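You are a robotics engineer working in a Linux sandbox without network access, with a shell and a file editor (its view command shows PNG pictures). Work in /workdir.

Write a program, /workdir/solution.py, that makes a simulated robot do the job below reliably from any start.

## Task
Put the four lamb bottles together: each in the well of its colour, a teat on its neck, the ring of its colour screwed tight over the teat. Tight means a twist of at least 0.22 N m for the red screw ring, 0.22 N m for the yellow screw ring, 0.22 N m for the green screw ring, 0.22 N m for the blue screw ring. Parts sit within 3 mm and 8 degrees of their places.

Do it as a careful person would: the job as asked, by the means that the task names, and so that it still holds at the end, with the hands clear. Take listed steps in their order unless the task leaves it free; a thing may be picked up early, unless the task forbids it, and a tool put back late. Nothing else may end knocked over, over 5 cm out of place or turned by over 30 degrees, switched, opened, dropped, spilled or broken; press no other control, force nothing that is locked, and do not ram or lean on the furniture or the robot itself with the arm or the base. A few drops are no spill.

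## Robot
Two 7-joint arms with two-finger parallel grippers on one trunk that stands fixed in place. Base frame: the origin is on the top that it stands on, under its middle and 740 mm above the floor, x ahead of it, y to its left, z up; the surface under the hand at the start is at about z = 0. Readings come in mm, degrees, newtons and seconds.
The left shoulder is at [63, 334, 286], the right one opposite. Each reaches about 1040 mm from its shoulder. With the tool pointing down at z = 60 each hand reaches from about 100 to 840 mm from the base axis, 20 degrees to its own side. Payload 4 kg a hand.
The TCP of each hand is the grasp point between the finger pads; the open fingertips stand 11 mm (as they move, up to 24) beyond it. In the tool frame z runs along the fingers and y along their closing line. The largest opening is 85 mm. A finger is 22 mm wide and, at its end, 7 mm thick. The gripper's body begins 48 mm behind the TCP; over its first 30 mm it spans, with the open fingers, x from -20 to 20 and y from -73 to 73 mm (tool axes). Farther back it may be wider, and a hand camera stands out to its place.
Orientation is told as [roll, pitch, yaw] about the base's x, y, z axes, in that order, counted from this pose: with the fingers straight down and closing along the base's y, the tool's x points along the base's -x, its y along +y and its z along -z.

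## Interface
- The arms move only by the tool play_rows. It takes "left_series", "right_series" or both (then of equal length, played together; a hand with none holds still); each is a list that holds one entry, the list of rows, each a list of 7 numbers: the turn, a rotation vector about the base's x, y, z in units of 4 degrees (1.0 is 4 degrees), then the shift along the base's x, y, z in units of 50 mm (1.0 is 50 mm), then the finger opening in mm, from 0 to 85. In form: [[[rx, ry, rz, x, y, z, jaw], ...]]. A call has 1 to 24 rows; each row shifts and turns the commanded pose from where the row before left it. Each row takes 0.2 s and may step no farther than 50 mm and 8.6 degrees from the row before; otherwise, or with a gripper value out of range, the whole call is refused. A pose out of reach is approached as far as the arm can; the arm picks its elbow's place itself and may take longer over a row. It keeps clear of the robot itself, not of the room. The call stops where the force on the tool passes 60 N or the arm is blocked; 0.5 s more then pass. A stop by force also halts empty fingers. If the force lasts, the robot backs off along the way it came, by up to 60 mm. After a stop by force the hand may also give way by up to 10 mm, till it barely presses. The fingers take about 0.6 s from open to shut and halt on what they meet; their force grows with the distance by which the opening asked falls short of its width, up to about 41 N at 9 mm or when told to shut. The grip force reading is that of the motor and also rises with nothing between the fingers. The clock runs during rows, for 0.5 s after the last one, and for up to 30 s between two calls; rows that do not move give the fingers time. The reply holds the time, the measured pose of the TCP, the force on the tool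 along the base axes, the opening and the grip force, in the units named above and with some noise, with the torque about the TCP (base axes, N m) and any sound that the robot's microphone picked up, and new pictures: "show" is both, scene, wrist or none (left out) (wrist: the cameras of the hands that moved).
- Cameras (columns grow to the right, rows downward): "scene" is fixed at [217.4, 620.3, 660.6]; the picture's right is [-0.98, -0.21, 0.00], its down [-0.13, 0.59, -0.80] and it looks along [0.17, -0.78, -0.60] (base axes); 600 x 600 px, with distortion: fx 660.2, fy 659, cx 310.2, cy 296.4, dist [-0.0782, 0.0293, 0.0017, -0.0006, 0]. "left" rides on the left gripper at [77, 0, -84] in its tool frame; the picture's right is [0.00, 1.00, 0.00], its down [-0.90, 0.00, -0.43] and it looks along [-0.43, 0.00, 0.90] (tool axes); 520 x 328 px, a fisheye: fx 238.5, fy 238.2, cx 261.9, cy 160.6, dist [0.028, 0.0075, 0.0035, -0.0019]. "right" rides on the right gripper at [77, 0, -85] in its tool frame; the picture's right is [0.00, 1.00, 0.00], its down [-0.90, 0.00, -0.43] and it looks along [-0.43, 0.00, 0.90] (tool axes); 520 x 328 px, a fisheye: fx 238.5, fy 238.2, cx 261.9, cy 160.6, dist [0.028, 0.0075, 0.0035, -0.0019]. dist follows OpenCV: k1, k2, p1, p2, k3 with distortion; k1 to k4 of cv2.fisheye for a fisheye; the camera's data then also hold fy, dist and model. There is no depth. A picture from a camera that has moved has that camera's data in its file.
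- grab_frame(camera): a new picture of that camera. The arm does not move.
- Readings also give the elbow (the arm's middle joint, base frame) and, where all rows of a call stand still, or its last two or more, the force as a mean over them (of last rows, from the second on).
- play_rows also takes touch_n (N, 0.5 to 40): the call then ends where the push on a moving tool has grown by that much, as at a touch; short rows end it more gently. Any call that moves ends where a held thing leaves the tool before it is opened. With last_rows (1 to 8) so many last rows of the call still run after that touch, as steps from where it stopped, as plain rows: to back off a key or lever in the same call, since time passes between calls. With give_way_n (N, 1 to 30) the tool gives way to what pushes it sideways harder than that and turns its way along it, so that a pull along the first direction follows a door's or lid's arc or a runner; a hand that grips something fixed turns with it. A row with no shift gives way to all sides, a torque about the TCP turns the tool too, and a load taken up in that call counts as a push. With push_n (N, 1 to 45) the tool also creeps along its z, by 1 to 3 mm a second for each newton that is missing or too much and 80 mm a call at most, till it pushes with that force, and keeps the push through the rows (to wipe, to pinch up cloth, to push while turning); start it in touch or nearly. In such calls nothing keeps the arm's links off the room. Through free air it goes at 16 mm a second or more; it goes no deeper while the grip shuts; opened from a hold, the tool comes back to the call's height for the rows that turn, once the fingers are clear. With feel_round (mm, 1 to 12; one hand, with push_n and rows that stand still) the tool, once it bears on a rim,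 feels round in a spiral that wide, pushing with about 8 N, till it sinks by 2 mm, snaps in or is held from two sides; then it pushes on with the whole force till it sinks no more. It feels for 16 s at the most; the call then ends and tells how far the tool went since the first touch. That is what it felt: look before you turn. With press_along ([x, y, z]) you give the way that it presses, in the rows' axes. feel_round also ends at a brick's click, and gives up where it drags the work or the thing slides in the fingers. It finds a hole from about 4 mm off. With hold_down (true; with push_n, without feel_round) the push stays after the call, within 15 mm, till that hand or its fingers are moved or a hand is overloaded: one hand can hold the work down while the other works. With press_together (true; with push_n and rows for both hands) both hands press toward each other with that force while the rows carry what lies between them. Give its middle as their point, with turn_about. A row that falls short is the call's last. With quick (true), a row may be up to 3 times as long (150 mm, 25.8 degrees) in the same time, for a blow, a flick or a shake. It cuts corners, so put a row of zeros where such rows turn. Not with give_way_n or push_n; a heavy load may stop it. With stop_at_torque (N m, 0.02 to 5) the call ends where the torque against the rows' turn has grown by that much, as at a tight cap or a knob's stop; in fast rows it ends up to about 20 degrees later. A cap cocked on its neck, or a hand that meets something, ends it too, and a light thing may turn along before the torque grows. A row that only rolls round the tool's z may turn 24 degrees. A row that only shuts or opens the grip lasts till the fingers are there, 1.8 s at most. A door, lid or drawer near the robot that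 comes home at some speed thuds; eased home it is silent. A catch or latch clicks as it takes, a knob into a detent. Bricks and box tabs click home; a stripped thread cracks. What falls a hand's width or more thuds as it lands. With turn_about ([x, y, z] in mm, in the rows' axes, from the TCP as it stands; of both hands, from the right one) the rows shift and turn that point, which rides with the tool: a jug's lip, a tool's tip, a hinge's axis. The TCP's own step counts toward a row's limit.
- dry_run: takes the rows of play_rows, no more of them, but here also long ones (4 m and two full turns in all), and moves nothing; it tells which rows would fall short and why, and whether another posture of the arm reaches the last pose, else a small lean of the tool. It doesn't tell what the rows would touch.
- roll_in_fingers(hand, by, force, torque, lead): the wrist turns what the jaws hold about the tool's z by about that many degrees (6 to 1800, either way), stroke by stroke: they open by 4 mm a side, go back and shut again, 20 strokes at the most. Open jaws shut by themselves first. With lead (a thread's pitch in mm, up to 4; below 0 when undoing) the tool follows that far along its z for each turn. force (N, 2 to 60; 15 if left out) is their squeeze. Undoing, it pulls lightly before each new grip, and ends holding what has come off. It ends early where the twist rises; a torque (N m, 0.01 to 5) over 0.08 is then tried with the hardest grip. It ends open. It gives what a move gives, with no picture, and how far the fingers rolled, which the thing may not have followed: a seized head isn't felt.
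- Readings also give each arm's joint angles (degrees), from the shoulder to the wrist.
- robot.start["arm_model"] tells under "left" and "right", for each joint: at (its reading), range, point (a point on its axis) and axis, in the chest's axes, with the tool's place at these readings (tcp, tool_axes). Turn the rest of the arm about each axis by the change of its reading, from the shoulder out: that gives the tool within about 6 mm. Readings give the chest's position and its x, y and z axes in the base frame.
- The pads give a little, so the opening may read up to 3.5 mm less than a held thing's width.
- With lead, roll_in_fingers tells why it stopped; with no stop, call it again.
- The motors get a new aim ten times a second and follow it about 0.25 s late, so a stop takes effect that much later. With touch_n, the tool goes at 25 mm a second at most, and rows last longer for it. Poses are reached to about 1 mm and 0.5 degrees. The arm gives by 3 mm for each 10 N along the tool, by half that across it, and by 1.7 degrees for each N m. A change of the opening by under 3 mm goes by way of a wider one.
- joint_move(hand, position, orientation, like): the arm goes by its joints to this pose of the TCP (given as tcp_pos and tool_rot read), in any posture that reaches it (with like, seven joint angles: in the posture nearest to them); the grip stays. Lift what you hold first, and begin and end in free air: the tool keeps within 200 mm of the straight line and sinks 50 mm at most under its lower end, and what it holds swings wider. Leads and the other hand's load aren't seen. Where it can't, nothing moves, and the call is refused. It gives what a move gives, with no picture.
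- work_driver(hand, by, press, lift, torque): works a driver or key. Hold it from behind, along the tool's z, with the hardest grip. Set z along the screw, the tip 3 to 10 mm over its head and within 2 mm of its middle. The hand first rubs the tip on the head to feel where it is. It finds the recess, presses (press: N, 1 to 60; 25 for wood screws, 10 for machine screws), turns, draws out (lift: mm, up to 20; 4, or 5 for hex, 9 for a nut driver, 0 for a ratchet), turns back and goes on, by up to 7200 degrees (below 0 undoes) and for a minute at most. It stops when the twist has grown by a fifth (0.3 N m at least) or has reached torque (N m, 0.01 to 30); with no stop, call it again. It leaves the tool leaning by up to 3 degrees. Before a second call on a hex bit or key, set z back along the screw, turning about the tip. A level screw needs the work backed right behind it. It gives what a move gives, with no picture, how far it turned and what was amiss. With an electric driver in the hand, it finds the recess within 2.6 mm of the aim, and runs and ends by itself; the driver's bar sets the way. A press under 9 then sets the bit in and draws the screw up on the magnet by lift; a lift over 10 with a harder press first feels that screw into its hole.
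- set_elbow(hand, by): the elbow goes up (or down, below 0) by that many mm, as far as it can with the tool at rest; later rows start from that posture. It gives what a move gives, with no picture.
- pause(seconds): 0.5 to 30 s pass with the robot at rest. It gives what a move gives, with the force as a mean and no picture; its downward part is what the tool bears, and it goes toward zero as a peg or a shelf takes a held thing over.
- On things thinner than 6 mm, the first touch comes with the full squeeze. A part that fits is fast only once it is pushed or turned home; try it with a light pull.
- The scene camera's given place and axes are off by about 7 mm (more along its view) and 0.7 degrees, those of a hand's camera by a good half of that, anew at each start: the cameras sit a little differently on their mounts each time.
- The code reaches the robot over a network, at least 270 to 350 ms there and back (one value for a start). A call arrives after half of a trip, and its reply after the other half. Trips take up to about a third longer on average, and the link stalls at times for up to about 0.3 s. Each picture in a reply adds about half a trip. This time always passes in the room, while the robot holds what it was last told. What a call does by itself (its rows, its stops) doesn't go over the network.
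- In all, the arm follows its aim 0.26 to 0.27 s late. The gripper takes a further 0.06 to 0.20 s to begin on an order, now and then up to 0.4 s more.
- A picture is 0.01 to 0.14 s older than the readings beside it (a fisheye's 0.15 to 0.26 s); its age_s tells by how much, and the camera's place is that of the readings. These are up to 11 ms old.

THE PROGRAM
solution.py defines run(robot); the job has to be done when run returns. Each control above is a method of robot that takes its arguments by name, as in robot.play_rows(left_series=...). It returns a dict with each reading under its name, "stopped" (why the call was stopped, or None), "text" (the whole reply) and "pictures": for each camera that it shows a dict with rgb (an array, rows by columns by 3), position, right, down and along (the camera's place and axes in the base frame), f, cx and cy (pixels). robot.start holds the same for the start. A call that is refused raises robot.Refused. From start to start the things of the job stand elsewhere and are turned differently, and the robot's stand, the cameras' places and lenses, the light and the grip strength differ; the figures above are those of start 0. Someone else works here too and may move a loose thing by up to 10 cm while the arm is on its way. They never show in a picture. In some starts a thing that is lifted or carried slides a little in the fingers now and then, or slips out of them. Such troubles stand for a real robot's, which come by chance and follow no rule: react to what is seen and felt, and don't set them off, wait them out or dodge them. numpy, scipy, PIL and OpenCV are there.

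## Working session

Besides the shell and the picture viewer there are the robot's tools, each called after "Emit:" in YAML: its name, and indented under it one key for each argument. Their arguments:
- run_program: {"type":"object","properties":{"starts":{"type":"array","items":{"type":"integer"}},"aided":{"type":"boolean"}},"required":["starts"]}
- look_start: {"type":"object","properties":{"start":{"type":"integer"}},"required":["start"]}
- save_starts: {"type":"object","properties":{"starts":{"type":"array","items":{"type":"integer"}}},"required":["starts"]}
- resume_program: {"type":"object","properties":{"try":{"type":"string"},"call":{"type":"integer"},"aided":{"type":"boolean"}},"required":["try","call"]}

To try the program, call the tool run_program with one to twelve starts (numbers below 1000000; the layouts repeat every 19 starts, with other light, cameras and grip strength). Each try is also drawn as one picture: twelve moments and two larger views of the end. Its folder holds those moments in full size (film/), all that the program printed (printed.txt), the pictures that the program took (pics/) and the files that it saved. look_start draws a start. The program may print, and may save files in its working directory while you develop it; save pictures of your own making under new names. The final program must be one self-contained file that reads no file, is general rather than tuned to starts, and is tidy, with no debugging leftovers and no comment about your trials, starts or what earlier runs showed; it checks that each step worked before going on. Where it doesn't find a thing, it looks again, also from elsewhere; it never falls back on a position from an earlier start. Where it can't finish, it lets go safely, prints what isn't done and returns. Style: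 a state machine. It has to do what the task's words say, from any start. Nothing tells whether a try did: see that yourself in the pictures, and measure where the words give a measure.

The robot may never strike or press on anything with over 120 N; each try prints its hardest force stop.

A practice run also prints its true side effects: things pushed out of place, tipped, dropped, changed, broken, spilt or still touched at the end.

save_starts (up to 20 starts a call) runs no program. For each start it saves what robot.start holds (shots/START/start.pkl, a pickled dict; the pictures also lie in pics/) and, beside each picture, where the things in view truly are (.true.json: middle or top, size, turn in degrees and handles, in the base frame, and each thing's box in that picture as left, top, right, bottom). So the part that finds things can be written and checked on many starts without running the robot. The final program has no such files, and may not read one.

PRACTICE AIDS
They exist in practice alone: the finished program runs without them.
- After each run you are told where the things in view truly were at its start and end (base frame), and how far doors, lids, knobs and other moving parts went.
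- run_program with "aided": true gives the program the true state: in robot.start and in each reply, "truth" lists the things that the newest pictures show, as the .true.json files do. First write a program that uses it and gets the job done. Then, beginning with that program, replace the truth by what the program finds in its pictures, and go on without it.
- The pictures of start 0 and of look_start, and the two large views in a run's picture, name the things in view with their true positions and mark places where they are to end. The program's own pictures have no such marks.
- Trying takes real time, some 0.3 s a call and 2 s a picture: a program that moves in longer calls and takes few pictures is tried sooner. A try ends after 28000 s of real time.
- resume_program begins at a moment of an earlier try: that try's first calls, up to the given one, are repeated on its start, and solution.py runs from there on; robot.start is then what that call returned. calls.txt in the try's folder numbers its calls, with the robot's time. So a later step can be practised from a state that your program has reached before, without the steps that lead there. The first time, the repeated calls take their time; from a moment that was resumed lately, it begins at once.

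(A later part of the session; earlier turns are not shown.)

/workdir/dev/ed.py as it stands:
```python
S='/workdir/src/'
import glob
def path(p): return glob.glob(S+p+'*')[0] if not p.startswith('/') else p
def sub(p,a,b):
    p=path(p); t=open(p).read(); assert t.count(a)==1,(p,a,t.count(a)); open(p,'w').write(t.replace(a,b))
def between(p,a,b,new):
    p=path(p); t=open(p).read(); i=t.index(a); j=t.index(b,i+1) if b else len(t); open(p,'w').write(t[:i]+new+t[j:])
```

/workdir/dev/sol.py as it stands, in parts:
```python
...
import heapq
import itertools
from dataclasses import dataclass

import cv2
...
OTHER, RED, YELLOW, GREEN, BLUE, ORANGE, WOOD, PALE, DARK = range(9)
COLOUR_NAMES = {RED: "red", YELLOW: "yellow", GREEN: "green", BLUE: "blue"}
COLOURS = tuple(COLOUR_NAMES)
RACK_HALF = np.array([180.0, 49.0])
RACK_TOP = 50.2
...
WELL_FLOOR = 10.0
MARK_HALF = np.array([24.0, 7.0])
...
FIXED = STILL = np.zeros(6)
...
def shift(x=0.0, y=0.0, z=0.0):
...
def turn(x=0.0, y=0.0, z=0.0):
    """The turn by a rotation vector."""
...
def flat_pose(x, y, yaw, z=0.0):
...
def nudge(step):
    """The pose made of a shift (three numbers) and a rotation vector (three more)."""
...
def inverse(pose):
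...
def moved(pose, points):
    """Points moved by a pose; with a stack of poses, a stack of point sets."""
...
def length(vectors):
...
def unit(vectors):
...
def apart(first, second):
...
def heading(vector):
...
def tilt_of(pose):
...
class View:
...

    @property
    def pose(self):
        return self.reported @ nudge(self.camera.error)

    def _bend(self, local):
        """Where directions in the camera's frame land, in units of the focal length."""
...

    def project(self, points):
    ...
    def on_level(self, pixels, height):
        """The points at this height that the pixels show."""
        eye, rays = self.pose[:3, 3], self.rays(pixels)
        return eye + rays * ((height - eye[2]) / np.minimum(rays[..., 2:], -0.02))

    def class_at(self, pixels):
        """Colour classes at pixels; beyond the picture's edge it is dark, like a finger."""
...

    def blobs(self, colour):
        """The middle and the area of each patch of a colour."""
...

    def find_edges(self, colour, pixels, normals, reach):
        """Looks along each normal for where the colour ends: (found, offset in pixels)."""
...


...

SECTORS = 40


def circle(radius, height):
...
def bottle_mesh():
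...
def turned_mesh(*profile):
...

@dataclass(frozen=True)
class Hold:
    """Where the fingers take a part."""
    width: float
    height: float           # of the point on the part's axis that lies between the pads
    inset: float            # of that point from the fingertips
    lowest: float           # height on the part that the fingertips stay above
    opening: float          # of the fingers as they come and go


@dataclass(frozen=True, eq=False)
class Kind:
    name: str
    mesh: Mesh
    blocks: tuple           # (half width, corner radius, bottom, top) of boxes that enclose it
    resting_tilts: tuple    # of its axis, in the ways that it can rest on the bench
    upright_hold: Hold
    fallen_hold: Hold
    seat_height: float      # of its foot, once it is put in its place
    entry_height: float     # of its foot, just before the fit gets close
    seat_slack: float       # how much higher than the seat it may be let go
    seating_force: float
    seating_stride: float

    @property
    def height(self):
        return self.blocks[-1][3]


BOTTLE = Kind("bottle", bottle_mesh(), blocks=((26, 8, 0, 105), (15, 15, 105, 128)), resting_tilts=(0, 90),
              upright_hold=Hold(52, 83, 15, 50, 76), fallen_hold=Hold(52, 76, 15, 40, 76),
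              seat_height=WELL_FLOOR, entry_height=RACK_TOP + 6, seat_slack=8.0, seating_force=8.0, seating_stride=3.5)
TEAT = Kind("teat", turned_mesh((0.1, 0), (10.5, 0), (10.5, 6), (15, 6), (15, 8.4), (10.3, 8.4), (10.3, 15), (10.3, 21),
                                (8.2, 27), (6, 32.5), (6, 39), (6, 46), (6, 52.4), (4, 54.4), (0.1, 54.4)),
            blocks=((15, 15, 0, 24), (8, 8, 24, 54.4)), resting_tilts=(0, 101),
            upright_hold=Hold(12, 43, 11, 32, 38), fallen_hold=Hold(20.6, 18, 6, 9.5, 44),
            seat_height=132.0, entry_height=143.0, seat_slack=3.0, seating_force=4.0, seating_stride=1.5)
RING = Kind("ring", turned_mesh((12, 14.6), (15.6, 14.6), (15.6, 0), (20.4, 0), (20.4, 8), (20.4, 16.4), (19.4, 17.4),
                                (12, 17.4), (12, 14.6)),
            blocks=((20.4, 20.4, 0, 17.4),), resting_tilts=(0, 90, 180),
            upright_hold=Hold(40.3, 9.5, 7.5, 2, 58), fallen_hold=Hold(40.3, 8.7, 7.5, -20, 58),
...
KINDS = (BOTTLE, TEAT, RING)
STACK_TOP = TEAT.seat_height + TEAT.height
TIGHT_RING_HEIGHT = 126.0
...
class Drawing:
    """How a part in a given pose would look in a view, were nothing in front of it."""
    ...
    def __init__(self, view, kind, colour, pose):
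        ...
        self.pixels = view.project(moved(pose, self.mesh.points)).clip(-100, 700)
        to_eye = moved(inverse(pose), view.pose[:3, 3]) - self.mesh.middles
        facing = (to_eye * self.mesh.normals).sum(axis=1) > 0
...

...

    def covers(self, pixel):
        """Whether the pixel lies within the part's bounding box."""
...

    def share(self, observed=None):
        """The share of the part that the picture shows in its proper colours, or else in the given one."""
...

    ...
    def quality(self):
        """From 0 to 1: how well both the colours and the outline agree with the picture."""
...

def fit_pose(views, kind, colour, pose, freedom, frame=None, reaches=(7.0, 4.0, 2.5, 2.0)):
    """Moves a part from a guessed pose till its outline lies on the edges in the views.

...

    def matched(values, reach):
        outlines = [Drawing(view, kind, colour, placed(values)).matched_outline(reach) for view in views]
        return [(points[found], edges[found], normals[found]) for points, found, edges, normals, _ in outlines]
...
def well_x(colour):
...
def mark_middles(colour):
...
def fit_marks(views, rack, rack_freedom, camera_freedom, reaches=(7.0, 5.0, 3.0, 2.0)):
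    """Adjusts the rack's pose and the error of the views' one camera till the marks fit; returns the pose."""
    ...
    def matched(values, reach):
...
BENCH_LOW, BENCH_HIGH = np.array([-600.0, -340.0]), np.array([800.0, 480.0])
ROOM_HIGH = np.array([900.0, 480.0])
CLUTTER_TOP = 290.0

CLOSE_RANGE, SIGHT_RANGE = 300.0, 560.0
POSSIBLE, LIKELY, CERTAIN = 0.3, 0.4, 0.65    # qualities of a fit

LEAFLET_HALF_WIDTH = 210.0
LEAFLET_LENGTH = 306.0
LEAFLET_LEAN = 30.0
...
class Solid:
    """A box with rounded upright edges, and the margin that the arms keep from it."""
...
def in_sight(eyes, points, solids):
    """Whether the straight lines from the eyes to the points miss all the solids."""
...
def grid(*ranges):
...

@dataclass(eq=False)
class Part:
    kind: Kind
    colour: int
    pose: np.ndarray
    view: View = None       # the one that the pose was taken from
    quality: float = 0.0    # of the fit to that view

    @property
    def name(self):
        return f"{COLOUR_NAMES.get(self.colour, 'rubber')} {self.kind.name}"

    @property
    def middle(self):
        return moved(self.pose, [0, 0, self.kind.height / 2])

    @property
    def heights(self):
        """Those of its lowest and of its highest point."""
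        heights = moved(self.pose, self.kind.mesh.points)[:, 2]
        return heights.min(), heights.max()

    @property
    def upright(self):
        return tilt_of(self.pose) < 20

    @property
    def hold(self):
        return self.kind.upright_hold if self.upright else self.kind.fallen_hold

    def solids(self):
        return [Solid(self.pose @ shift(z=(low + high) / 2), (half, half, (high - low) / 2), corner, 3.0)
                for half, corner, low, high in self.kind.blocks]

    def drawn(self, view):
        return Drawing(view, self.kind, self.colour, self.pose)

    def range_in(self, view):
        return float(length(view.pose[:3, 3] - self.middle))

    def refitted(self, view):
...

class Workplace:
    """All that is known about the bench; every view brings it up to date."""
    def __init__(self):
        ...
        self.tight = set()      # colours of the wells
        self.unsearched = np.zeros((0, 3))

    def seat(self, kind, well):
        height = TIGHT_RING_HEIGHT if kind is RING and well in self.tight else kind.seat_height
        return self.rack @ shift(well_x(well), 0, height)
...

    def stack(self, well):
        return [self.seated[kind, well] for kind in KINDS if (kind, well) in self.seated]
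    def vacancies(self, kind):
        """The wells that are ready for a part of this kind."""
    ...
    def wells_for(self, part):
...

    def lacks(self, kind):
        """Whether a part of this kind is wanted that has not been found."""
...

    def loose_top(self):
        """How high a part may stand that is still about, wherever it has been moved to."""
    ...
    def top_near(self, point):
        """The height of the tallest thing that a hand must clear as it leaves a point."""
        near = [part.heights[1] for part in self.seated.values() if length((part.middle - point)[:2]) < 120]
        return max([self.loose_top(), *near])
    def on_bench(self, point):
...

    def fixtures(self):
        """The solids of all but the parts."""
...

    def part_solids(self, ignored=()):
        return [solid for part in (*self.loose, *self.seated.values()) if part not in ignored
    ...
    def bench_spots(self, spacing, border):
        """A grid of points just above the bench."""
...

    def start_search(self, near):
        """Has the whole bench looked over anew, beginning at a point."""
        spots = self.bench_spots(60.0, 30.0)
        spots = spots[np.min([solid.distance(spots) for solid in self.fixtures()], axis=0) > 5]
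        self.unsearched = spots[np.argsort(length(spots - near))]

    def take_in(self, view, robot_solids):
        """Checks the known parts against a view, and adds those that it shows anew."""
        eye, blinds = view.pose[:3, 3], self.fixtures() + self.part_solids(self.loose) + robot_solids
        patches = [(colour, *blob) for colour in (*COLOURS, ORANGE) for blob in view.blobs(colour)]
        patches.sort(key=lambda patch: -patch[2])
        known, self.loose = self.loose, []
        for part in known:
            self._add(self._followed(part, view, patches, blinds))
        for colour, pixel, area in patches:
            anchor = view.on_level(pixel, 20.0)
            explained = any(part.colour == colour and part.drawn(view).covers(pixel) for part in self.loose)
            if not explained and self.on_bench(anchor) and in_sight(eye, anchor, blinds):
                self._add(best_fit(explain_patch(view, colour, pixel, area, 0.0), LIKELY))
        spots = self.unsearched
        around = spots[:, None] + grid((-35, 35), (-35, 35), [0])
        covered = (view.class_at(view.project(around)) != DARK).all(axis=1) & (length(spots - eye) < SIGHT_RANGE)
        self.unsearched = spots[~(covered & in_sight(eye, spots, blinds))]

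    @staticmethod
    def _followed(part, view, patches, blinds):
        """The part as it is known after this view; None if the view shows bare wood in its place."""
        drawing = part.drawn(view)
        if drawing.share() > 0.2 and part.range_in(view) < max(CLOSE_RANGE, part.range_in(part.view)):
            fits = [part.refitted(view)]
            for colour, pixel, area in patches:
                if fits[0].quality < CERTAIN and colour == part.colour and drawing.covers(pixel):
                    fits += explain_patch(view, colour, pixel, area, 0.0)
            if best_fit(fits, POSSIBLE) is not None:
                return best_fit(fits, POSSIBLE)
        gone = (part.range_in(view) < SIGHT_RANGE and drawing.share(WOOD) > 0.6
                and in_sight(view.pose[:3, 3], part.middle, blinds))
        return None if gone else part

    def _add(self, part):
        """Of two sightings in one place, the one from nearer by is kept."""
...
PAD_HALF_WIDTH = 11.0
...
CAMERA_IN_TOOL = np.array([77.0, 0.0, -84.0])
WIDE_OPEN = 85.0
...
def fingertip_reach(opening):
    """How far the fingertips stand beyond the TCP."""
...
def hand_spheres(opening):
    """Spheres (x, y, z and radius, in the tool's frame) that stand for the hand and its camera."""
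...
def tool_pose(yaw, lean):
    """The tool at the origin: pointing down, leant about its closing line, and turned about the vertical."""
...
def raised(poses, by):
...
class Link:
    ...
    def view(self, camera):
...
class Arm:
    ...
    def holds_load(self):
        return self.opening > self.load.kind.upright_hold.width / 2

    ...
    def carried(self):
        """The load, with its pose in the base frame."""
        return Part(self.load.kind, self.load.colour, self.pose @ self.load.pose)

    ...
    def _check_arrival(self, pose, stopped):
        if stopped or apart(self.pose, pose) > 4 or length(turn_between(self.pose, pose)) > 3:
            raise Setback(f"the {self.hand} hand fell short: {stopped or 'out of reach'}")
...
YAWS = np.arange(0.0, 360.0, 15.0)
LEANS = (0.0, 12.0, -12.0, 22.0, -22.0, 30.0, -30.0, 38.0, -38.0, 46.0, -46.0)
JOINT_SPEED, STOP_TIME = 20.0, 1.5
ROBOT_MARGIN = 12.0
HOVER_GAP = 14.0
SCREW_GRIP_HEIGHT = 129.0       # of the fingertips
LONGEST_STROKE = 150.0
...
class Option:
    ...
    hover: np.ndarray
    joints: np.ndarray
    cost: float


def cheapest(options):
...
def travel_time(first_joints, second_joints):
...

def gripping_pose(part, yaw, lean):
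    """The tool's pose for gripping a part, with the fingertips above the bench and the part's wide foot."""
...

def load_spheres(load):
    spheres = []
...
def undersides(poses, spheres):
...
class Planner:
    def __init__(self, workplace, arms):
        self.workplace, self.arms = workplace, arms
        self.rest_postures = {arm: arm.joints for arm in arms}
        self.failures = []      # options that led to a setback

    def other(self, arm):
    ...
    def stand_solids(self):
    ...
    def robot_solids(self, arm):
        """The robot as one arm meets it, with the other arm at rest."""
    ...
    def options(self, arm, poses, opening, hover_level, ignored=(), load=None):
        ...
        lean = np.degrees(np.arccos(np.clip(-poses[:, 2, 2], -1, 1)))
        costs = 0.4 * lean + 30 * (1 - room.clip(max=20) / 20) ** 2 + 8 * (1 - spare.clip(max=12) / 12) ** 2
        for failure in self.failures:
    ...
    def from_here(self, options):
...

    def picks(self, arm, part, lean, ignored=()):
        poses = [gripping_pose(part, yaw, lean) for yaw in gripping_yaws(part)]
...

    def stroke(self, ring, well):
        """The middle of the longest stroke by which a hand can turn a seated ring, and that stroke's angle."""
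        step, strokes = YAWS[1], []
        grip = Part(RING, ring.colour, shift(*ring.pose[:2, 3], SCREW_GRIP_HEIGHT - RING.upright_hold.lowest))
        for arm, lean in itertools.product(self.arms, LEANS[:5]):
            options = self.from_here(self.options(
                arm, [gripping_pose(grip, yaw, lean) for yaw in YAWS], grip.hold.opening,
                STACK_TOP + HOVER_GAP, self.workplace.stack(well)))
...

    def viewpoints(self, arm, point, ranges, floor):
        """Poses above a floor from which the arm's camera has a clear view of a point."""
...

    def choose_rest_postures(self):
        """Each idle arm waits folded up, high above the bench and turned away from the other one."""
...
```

```bash
cd /workdir; cp -r src tmp/src_011; cat > /tmp/e.py <<'P'
import sys; sys.path.insert(0,'dev')
from ed import *
sub('00','from dataclasses import dataclass','from dataclasses import dataclass, replace')
# ---- view
between('10','    def blobs(self','    def find_edges','''    def blobs(self, colour, known=()):
        """The middle and the area of each patch of a colour, outside the hulls of some sets of pixels."""
        mask = (self.classes == colour).astype(np.uint8)
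        for pixels in known:
            hull = cv2.convexHull(np.rint(pixels).astype(np.int32))
            cv2.fillConvexPoly(mask, hull, 0)
            cv2.polylines(mask, [hull], True, 0, thickness=5)
        mask = cv2.morphologyEx(mask, cv2.MORPH_OPEN, cv2.getStructuringElement(cv2.MORPH_CROSS, (3, 3)))
        _, _, stats, middles = cv2.connectedComponentsWithStats(mask, connectivity=4)
        return [(middle, area) for middle, area in zip(middles[1:], stats[1:, 4]) if area >= 14]

''')
sub('10','''    def _bend(self''','''    @property
    def eye(self):
        return self.pose[:3, 3]

    def _bend(self''')
sub('10','eye, rays = self.pose[:3, 3], self.rays(pixels)','eye, rays = self.eye, self.rays(pixels)')
open(path('10'),'a').write('''

def meeting_point(views, pixels):
    """Where the rays through one pixel of each view come closest, and by how much they miss that point."""
    rays = [view.rays(pixel) for view, pixel in zip(views, pixels)]
    across = [np.eye(3) - np.outer(ray, ray) for ray in rays]
    point = np.linalg.pinv(sum(across)) @ sum(plane @ view.eye for plane, view in zip(across, views))
    return point, max(length(plane @ (point - view.eye)) for plane, view in zip(across, views))
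''')
# ---- shapes
between('20','@dataclass(frozen=True)\nclass Hold','KINDS = ','''@dataclass(frozen=True)
class Hold:
    """Where the fingers take a part."""
    width: float
    height: float           # of the point on the part's axis that lies between the pads
    inset: float            # of that point from the fingertips
    lowest: float = -99.0   # height on the part that the fingertips stay above
    endwise: bool = False   # whether they close along the axis, and not across it
    gap: float = JAW_GAP    # by which they are wider than the part as they come

    @property
    def opening(self):
        return self.width + self.gap


@dataclass(frozen=True, eq=False)
class Kind:
    name: str
    mesh: Mesh
    blocks: tuple           # (half width, corner radius, bottom, top) of boxes that enclose it
    resting_tilts: tuple    # of its axis, in the ways that it can rest on the bench
    upright_holds: tuple    # the best one first
    fallen_holds: tuple
    seat_height: float      # of its foot, once it is put in its place
    entry_height: float     # of its foot, just before the fit gets close
    seat_slack: float       # how much higher than the seat it may be let go
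    seating_force: float
    seating_stride: float

    @property
    def height(self):
        return self.blocks[-1][3]


BOTTLE = Kind("bottle", bottle_mesh(), blocks=((26, 8, 0, 105), (15, 15, 105, 128)), resting_tilts=(0, 90),
              upright_holds=(Hold(52, 83, 15), Hold(30, 121, 7, 112)),
              fallen_holds=(Hold(52, 76, 15), Hold(52, 30, 15), Hold(30, 121, 7, 112)),
              seat_height=WELL_FLOOR, entry_height=RACK_TOP + 6, seat_slack=8.0, seating_force=8.0, seating_stride=3.5)
TEAT = Kind("teat", turned_mesh((0.1, 0), (10.5, 0), (10.5, 6), (15, 6), (15, 8.4), (10.3, 8.4), (10.3, 15), (10.3, 21),
                                (8.2, 27), (6, 32.5), (6, 39), (6, 46), (6, 52.4), (4, 54.4), (0.1, 54.4)),
            blocks=((15, 15, 0, 24), (8, 8, 24, 54.4)), resting_tilts=(0, 102),
            upright_holds=(Hold(12, 43, 11, 32),),
            fallen_holds=(Hold(20.6, 18, 6, 9.5), Hold(12, 43, 6, 32), Hold(54.4, 27, 8, endwise=True)),
            seat_height=132.0, entry_height=143.0, seat_slack=3.0, seating_force=4.0, seating_stride=1.5)
RING = Kind("ring", turned_mesh((12, 14.6), (15.6, 14.6), (15.6, 0), (20.4, 0), (20.4, 8), (20.4, 16.4), (19.4, 17.4),
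                                (12, 17.4), (12, 14.6)),
            blocks=((20.4, 20.4, 0, 17.4),), resting_tilts=(0, 90, 180),
            upright_holds=(Hold(40.3, 9.5, 7.5, 2),), fallen_holds=(Hold(40.3, 8.7, 7.5),),
            seat_height=135.0, entry_height=148.0, seat_slack=7.5, seating_force=4.0, seating_stride=1.5)
''')
sub('20','SECTORS = 40\n','SECTORS = 40\nJAW_GAP, NARROW_JAW_GAP = 22.0, 9.0\n')
sub('20','moved(inverse(pose), view.pose[:3, 3])','moved(inverse(pose), view.eye)')
between('20','    def covers(self','    def share(self','')
# ---- workplace
between('40','@dataclass(eq=False)\nclass Part','class Workplace','''@dataclass(eq=False)
class Part:
    kind: Kind
    colour: int
    pose: np.ndarray
    quality: float = 0.0        # of the fit that the pose comes from,
    seen_from: float = np.inf   # and how far off the camera was
    hold: Hold = None           # by which it is held, if it is

    @property
    def name(self):
        return f"{COLOUR_NAMES.get(self.colour, 'rubber')} {self.kind.name}"

    @property
    def middle(self):
        return moved(self.pose, [0, 0, self.kind.height / 2])

    @property
    def points(self):
        return moved(self.pose, self.kind.mesh.points)

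    @property
    def bottom(self):
        return self.points[:, 2].min()

    @property
    def top(self):
        return self.points[:, 2].max()

    @property
    def standing(self):
        """Whether it stands upright on the bench."""
        return tilt_of(self.pose) < 0.1 and abs(self.bottom) < 0.1

    @property
    def tipped(self):
        """Whether its axis is far from the vertical."""
        return 20 < tilt_of(self.pose) < 160

    def holds(self):
        holds = self.kind.upright_holds if tilt_of(self.pose) <= 20 else self.kind.fallen_holds
        return [replace(hold, gap=gap) for hold in holds for gap in (JAW_GAP, NARROW_JAW_GAP)]

    def solids(self):
        return [Solid(self.pose @ shift(z=(low + high) / 2), (half, half, (high - low) / 2), corner, 3.0)
                for half, corner, low, high in self.kind.blocks]

    def at(self, pose):
        return Part(self.kind, self.colour, pose, hold=self.hold)

    def drawn(self, view):
        return Drawing(view, self.kind, self.colour, self.pose)

    def range_in(self, view):
        return float(length(view.eye - self.middle))

    def fitted(self, views, freedom):
        """The same part, shifted and turned within some freedom till it fits the views."""
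        part = self.at(fit_pose(views, self.kind, self.colour, self.pose, freedom))
        part.quality = float(np.mean([part.drawn(view).quality() for view in views]))
        part.seen_from = min(map(part.range_in, views))
        return part

    def refitted(self, view):
        """The same part, slid and turned on what it rests on till it fits the view."""
        return self.fitted([view], [10, 10, 0, 0, 0, 15 * (self.kind is BOTTLE or self.tipped)])

    def right_way_up(self, view):
        """A ring that lies flat looks much the same either way up: this is the way that fits the view better."""
        if self.kind is not RING or self.tipped:
            return self
        turned_over = self.at(self.pose @ shift(z=RING.height) @ turn(y=180)).refitted(view)
        return max((self, turned_over), key=lambda part: part.quality + 0.03 * part.pose[2, 2])

    def plainly_in(self, view, blinds):
        """Whether the view must show the part, if it is there."""
        return (self.range_in(view) < SIGHT_RANGE and self.drawn(view).share(DARK) < 0.3
                and in_sight(view.eye, self.points[self.points[:, 2] > 4][::37], blinds).mean() > 0.8)


def best_fit(parts, least_quality):
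    return max((part for part in parts if part.quality > least_quality), key=lambda part: part.quality, default=None)


def kinds_of(colour):
    return (TEAT,) if colour == ORANGE else (BOTTLE, RING)


def standing_part(view, colour, pixel, area):
    """The part that stands on the bench and makes this patch of colour, or None."""
    fits = []
    for kind in kinds_of(colour):
        anchor, guesses = view.on_level(pixel, kind.height / 2), []
        for yaw in (0, 22, 45, 67) if kind is BOTTLE else (0,):
            patch = Drawing(view, kind, colour, flat_pose(*anchor[:2], yaw)).area(colour)
            if 0.4 * len(patch) < area < 2.0 * len(patch):
                place = 2 * anchor - view.on_level(patch.mean(axis=0), anchor[2])
                guesses.append(Part(kind, colour, flat_pose(*place[:2], yaw)))
        guesses.sort(key=lambda guess: guess.drawn(view).share())
        fits += [guess.refitted(view) for guess in guesses[-2:]]
    return best_fit(fits, LIKELY)


def fallen_part(views, colour, point):
    """The part that makes a patch of colour at this point in both views, however it lies; or None."""
    fits = []
    for kind in kinds_of(colour):
        guesses = []
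        for tilt, yaw in grid(range(0, 181, 30), range(0, 360, 24)):
            guess = Part(kind, colour, shift(*point) @ turn(z=yaw) @ turn(y=tilt) @ shift(z=-kind.height / 2))
            patches = [guess.drawn(view).area(colour) for view in views] if tilt % 180 or yaw < 90 else [()]
            if all(map(len, patches)):
                drawn_point = meeting_point(views, [patch.mean(axis=0) for patch in patches])[0]
                guesses.append(guess.at(shift(*point - drawn_point) @ guess.pose))
        guesses.sort(key=lambda guess: sum(guess.drawn(view).share() for view in views))
        fits += [guess.fitted(views, FREE) for guess in guesses[-10:]]
    fits.sort(key=lambda fit: fit.quality)
    return best_fit([fit.fitted(views, FREE) for fit in fits[-3:]], POSSIBLE)


''')
sub('40','POSSIBLE, LIKELY, CERTAIN = 0.3, 0.4, 0.65    # qualities of a fit','POSSIBLE, LIKELY = 0.3, 0.4     # qualities of a fit\nFREE = (10, 10, 10, 20, 20, 20)')
sub('40','''        self.unsearched = np.zeros((0, 3))
''','''        self.unsearched = np.zeros((0, 3))
        self.clues = []         # colours and points of the patches that no known part accounts for
        self.examined = []      # points that have had a close look in this search
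''')
between('40','    def seat(self','    def stack(self','''    def in_place(self, kind, well):
        """The part that belongs in a well's stack, in its proper pose."""
        height = TIGHT_RING_HEIGHT if kind is RING and well in self.tight else kind.seat_height
        return Part(kind, ORANGE if kind is TEAT else well, self.rack @ shift(well_x(well), 0, height))

    def seat_in_view(self, kind, well, view):
        """The seat as a view from just above it shows it: by the rack's marks, or by the part beneath."""
        if kind is BOTTLE:
            rack = fit_marks([view], self.rack, [1, 1, 0, 0, 0, 0.3], FIXED, (3.0, 2.0))
            return rack @ shift(well_x(well), 0, kind.seat_height)
        beneath = self.stack(well)[-1]
        pose = fit_pose([view], beneath.kind, beneath.colour, beneath.pose, [0.5, 0.5, 0, 0, 0, 0], (3.0, 2.0))
        return shift(*pose[:2, 3], kind.seat_height)

    def seated_in_views(self, kind, well, views):
        """The part that the views show sitting in this place, or None. It takes two views to tell a tilt."""
        proper, stereo = self.in_place(kind, well), len(views) > 1
        part = proper.fitted(views, [1, 1, 4 * (stereo or kind is RING), 3 * stereo, 3 * stereo, 2 * (kind is BOTTLE)])
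        off = (part.pose - proper.pose)[:3, 3]
        sits = length(off[:2]) < 4.0 and -6.0 < off[2] < 3.5 and tilt_of(part.pose) < 8 and part.quality > POSSIBLE
        return part if sits else None

    def note_seated(self, part, well):
        self.seated[part.kind, well] = part
        if part.kind is not TEAT or all((TEAT, well) in self.seated for well in COLOURS):
            self.loose = [other for other in self.loose if other.name != part.name]

''')
between('40','    def lacks(self','    def loose_top','''    def lacking(self, kind):
        """The colours of the parts of a kind that are wanted and have not been found."""
        found = Counter(part.colour for part in self.loose if part.kind is kind)
        return set(Counter(self.in_place(kind, well).colour for well in self.vacancies(kind)) - found)

''')
sub('00','import itertools\n','import itertools\nfrom collections import Counter\n')
sub('40','part.heights[1] for part in self.seated','part.top for part in self.seated')
between('40','    def fixtures(self','    def part_solids','''    def surroundings(self):
        """The solids that bound the room for this job."""
        far = 2000.0
        solids = [Solid(self.rack @ shift(x=BENCH_LOW[0] - far), (far, far, CLUTTER_TOP)),
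                  Solid(self.rack @ shift(x=ROOM_HIGH[0] + far), (far, far, far)),
                  Solid(self.rack @ shift(y=ROOM_HIGH[1] + far), (far, far, far))]
        for leaflet in self.leaflets:
            solids.append(Solid(leaflet @ turn(x=-LEAFLET_LEAN) @ shift(0, 80, LEAFLET_LENGTH / 2),
                                (LEAFLET_HALF_WIDTH, 80, LEAFLET_LENGTH / 2), margin=10.0))
        return solids

    def fixtures(self):
        """The solids of all but the parts."""
        return [] if self.rack is None else [Solid(self.rack, (*RACK_HALF, RACK_TOP), margin=2.0), *self.surroundings()]

''')
between('40','    def start_search(self',None,'''    def start_search(self, near):
        """Has the whole bench looked over anew, beginning at a point."""
        spots = self.bench_spots(60.0, 30.0)
        spots = spots[np.min([solid.distance(spots) for solid in self.fixtures()], axis=0) > 5]
        self.unsearched, self.examined = spots[np.argsort(length(spots - near))], []

    def note_lost(self, part):
        """Forgets a part, and starts a search with a close look at where it was last."""
        self.loose = [other for other in self.loose if other is not part]
        self.seated = {place: other for place, other in self.seated.items() if other is not part}
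        plumb_line = grid(part.middle[:1], part.middle[1:2], np.arange(20.0, STACK_TOP + 20, 5.0))
        free = np.min([solid.distance(plumb_line) for solid in self.fixtures() + self.part_solids()], axis=0) > 8
        self.start_search(plumb_line[0])
        self.clues.insert(0, (part.colour, plumb_line[free.argmax()]))

    def take_in(self, view, robot_solids):
        """Checks the known parts against a view, and adds those that it shows anew."""
        def missing(part, ignored):
            return part.plainly_in(view, self.fixtures() + robot_solids + self.part_solids(ignored))

        for stack in map(self.stack, set(COLOURS) - self.tight):
            if len(stack) > 1 and stack[-1].drawn(view).share() < 0.2 and missing(stack[-1], stack):
                self.note_lost(stack[-1])
        for part in list(self.loose):
            nearer = part.range_in(view) < max(CLOSE_RANGE, part.seen_from)
            shown = part.drawn(view).share() > 0.2
            refitted = best_fit([part.refitted(view)], POSSIBLE) if shown else None
            if nearer and refitted or not refitted and (nearer or not shown) and missing(part, [part]):
                self.loose = [other for other in self.loose if other is not part]
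                self._add(refitted)
        for patch in self._strange_patches(view):
            self._add(standing_part(view, *patch))
        clues = [(colour, view.on_level(pixel, 20.0)) for colour, pixel, _ in self._strange_patches(view)]
        spots, blinds = self.unsearched, self.fixtures() + robot_solids + self.part_solids()
        around = spots[:, None] + grid((-35, 35), (-35, 35), [0])
        covered = np.all([(view.class_at(view.project(around)) != DARK).all(axis=1),
                          length(spots - view.eye) < SIGHT_RANGE, in_sight(view.eye, spots, blinds),
                          *(length(spots - point) > 50 for _, point in clues)], axis=0)
        self.unsearched = spots[~covered]
        self.clues = [clue for clue in clues if all(length((clue[1] - point)[:2]) > 40 for point in self.examined)]

    def take_in_pair(self, views):
        """Adds what only two views make sure of: parts that have dropped into place, and fallen ones."""
        for kind in KINDS:
            for well in self.vacancies(kind):
                near = all(self.in_place(kind, well).range_in(view) < 1.4 * CLOSE_RANGE for view in views)
                part = self.seated_in_views(kind, well, views) if near else None
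                if part is not None:
                    self.note_seated(part, well)
        for (colour, first, _), (other_colour, second, _) in itertools.product(*map(self._strange_patches, views)):
            point, miss = meeting_point(views, [first, second])
            if colour == other_colour and miss < 20 and -30 < point[2] < STACK_TOP:
                self._add(fallen_part(views, colour, point))

    def _strange_patches(self, view):
        """The colour, the middle and the area of each patch on the bench that nothing known accounts for."""
        patches = []
        for colour in (*COLOURS, ORANGE):
            known = [part.points for part in (*self.loose, *self.seated.values()) if part.colour == colour]
            if colour != ORANGE:
                corners = grid((-1, 1), (-1, 1), [0]) * [*MARK_HALF, 0]
                known += [moved(self.rack, middle + corners) for middle in mark_middles(colour)]
            for pixel, area in view.blobs(colour, map(view.project, known)):
                anchor = view.on_level(pixel, 20.0)
                big = area * (length(anchor - view.eye) / view.focal[0]) ** 2 > SMALLEST_PATCH
                if big and self.on_bench(anchor) and in_sight(view.eye, anchor, self.surroundings()):
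                    patches.append((colour, pixel, area))
        return sorted(patches, key=lambda patch: -patch[2])

    def _add(self, part):
        """Of two sightings in one place, the one that fits better from nearer by is kept."""
        if (part is None or (part.kind, part.colour) in self.seated or part.bottom < -8
                or min(solid.distance(part.middle) for solid in self.fixtures()) < -5 and part.standing):
            return
        rivals = [other for other in self.loose if other.colour == part.colour
                  and min(solid.distance(part.points).min() for solid in other.solids()) < -5]
        if all(part.quality / part.seen_from > other.quality / other.seen_from for other in rivals):
            self.loose = [other for other in self.loose if other not in rivals] + [part]
''')
sub('40','CLOSE_RANGE, SIGHT_RANGE = 300.0, 560.0\n','CLOSE_RANGE, SIGHT_RANGE = 300.0, 560.0\nSMALLEST_PATCH = 120.0          # square millimetres\n')
between('20','def fit_pose(','    def matched(values, reach):\n        outlines','''def fit_pose(views, kind, colour, pose, freedom, reaches=(7.0, 4.0, 2.5, 2.0)):
    """Shifts a part along the base's axes, and turns it about its middle, till its outline lies on the edges."""
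    middle = moved(pose, [0, 0, kind.height / 2])

    def placed(values):
        return shift(*middle) @ nudge(values) @ shift(*-middle) @ pose

''')
# ---- arm
sub('50','return self.opening > self.load.kind.upright_hold.width / 2','return self.opening > 5.0')
sub('50','return Part(self.load.kind, self.load.colour, self.pose @ self.load.pose)','return self.load.at(self.pose @ self.load.pose)')
sub('50','apart(self.pose, pose) > 4','apart(self.pose, pose) > 9')
# ---- planner
sub('60','''    joints: np.ndarray
    cost: float
''','''    joints: np.ndarray
    cost: float
    hold: Hold = None
''')
sub('60','SCREW_GRIP_HEIGHT = 129.0       # of the fingertips','SCREW_HOLD = RING.upright_holds[0]\nSCREW_GRIP_HEIGHT = 129.0       # of the fingertips')
between('60','def gripping_pose','def load_spheres','''def gripping_pose(part, hold, yaw, lean):
    """The tool's pose for gripping a part, with the fingertips above the bench and the part's wide foot."""
    reach = fingertip_reach(hold.width)
    tips = [(x, 0, reach) for x in (-PAD_HALF_WIDTH, PAD_HALF_WIDTH)]
    pose = shift(*moved(part.pose, [0, 0, hold.height])) @ tool_pose(yaw, lean) @ shift(z=hold.inset - reach)
    lowest = moved(inverse(part.pose) @ pose, tips)[:, 2].min()
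    pose = shift(*max(hold.lowest - lowest, 0) * part.pose[:3, 2]) @ pose
    return raised(pose, max(max(part.bottom, 0) + 2.0 - moved(pose, tips)[:, 2].min(), 0))


def gripping_yaws(part, hold):
    """The yaws in which the fingers close as a hold wants it, and square to a bottle's flat sides."""
    if part.tipped:
        return heading(part.pose[:, 2]) + 90.0 * hold.endwise + np.array([0.0, 180.0])
    return heading(part.pose[:, 0]) + np.arange(0.0, 360.0, 90.0) if part.kind is BOTTLE else YAWS


def in_hand(part, hold, pose):
    """The part in the frame of the tool that has gripped it; the pads centre it and set it square."""
    local = inverse(pose) @ part.pose
    if not hold.endwise:
        local = shift(local[0, 3], 0, local[2, 3]) @ turn(y=heading([local[2, 2], local[0, 2]]))
    return Part(part.kind, part.colour, local, hold=hold)


def load_in_view(load, tool, view):
    """The load as the hand's camera shows it, for it may have slid down; a tiny change counts as none."""
    expected = load.at(tool @ load.pose)
    slides = np.arange(0.0, load.kind.height / 4 + 10, 5.0)
    fits = [expected.at(raised(expected.pose, -slide)).fitted([view], [0, 0, 4, 0, 0, 0]) for slide in slides]
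    seen = best_fit(fits, max(POSSIBLE, expected.drawn(view).quality() + 0.03))
    return load.at(inverse(tool) @ seen.pose) if seen and apart(seen.pose, expected.pose) > 1.5 else load


def placing_pose(load, point, yaw):
    """The tool's pose that stands its load on a point."""
    return shift(*point) @ turn(z=yaw) @ inverse(load.pose)


''')
between('60','    def picks(self','    def stroke(self','''    def picks(self, arm, part, hold, lean, ignored=()):
        poses = [gripping_pose(part, hold, yaw, lean) for yaw in gripping_yaws(part, hold)]
        level = max(self.workplace.loose_top(), part.top, STACK_TOP * (part.bottom > RACK_TOP / 2)) + HOVER_GAP
        options = self.from_here(self.options(arm, poses, hold.opening, level, [part, *ignored]))
        return [replace(option, hold=hold) for option in options]

    def seatings(self, arm, load, well):
        seated = self.workplace.in_place(load.kind, well)
        poses = [placing_pose(load, seated.pose[:3, 3], yaw) for yaw in gripping_yaws(seated, load.hold)]
        level = (seated.top if load.kind is BOTTLE else STACK_TOP) + HOVER_GAP
        return self.options(arm, poses, load.hold.width + JAW_GAP, level, self.workplace.stack(well), load)

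    def free_spots(self, part):
        """A few open spots of the bench near a part, from which it could be taken to its place."""
        workplace = self.workplace
        spots = workplace.bench_spots(50.0, 90.0)
        solids = workplace.fixtures() + workplace.part_solids([part]) + self.stand_solids()
        room = np.min([solid.distance(spots) for solid in solids], axis=0)
        spots = spots[room > 65][np.argsort((length(spots - part.middle) - 4 * room.clip(max=130))[room > 65])]
        chosen = []
        for spot in spots * [1, 1, 0]:
            if len(chosen) < 5 and all(length(spot - other) > 140 for other in chosen):
                if self.transfers(part.at(shift(*spot)), [part]):
                    chosen.append(spot)
        return chosen

    def settings_down(self, arm, load, tilt, spots, ignored=()):
        """The poses that rest the load on one of the spots, with its axis at a tilt."""
        def miss(lean):
            return abs(tilt_of(tool_pose(0, lean) @ load.pose) - tilt) + abs(lean) / 90

        lean = min(range(-MOST_LEAN, MOST_LEAN + 1), key=miss)
        if miss(lean) > 5 or not spots:
            return []
        resting = load.at(tool_pose(0, lean) @ load.pose)
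        tool = shift(*-resting.middle[:2], -resting.bottom) @ tool_pose(0, lean)
        poses = [flat_pose(*spot[:2], yaw) @ tool for spot in spots for yaw in YAWS]
        level = self.workplace.loose_top() + HOVER_GAP
        return self.options(arm, poses, load.hold.width + JAW_GAP, level, ignored, load)

    def transfers(self, part, ignored=()):
        """The picks after which the same hand can put the part in its place."""
        def seatings(arm, load):
            return [seating for well in self.workplace.wells_for(part) for seating in self.seatings(arm, load, well)]

        return self._picks_for(part, seatings, ignored) if part.standing else []

    def relays(self, part):
        """The picks after which the part can be set down in the open, as nearly upright as can be."""
        spots = self.free_spots(part)
        for tilt in part.kind.resting_tilts:
            picks = self._picks_for(part, partial(self.settings_down, tilt=tilt, spots=spots, ignored=[part]))
            if picks:
                return picks
        return []

    def _picks_for(self, part, placings, ignored=()):
        """The picks that have one of the placings to follow them, each at the cost of both."""
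        options = []
        for (rank, hold), lean, arm in itertools.product(enumerate(part.holds()), LEANS, self.workers):
            if options and HOLD_COST * rank + 2 * LEAN_COST * abs(lean) * part.standing > cheapest(options).cost:
                continue
            following = None
            for pick in self.picks(arm, part, hold, lean, ignored):
                if following is None or part.tipped:
                    following = placings(arm, in_hand(part, hold, pick.pose))
                if following:
                    pick.cost += HOLD_COST * rank + min(placing.cost + travel_time(pick.joints, placing.joints)
                                                        for placing in following)
                    options.append(pick)
        return options

''')
sub('00','from dataclasses import dataclass, replace\n','from dataclasses import dataclass, replace\nfrom functools import partial\n')
sub('60','JOINT_SPEED, STOP_TIME = 20.0, 1.5\n','MOST_LEAN = 80\nJOINT_SPEED, STOP_TIME = 20.0, 1.5\nLEAN_COST, HOLD_COST = 0.4, 12.0\n')
sub('60','costs = 0.4 * lean + 30','costs = LEAN_COST * np.maximum(lean, 2 * lean - 45)\n        costs += 30')
sub('60','''        grip = Part(RING, ring.colour, shift(*ring.pose[:2, 3], SCREW_GRIP_HEIGHT - RING.upright_hold.lowest))
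        for arm, lean in itertools.product(self.arms, LEANS[:5]):
            options = self.from_here(self.options(
                arm, [gripping_pose(grip, yaw, lean) for yaw in YAWS], grip.hold.opening,''','''        grip = ring.at(shift(*ring.pose[:2, 3], SCREW_GRIP_HEIGHT - SCREW_HOLD.lowest))
        for arm, lean in itertools.product(self.workers, LEANS[:5]):
            options = self.from_here(self.options(
                arm, [gripping_pose(grip, SCREW_HOLD, yaw, lean) for yaw in YAWS], SCREW_HOLD.opening,''')
sub('60','''        self.rest_postures =''','''        self.workers = list(arms)   # those that can reach the rack
        self.rest_postures =''')
sub('60','self.failures = []      #','self.failures = []          #')
between('60','    def viewpoints(self','    def choose_rest','''    def viewpoints(self, arms, point, ranges, floor):
        """Poses above a floor from which a hand's camera has a clear view of a point."""
        ahead, options = unit(np.array([-0.2, 0.0, 1.0])), []
        poses = np.array([shift(*point) @ tool_pose(yaw, lean) @ shift(*-(CAMERA_IN_TOOL + distance * ahead))
                          for yaw, lean, distance in grid(YAWS, (0, 15, -15, 30, -30, 45, -45), ranges)])
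        poses = poses[undersides(poses, hand_spheres(WIDE_OPEN)) > floor]
        for arm in arms if len(poses) else ():
            solids = self.robot_solids(arm) + self.workplace.fixtures() + self.workplace.part_solids()
            blinds = [solid for solid in solids if solid.distance(point) > 5]
            clear = in_sight(moved(poses, [CAMERA_IN_TOOL])[:, 0], point, blinds)
            options += self.options(arm, poses[clear], WIDE_OPEN, 0.0) if clear.any() else []
        return self.from_here(options)

''')
P
python3 /tmp/e.py
```

```text
(no output)
```

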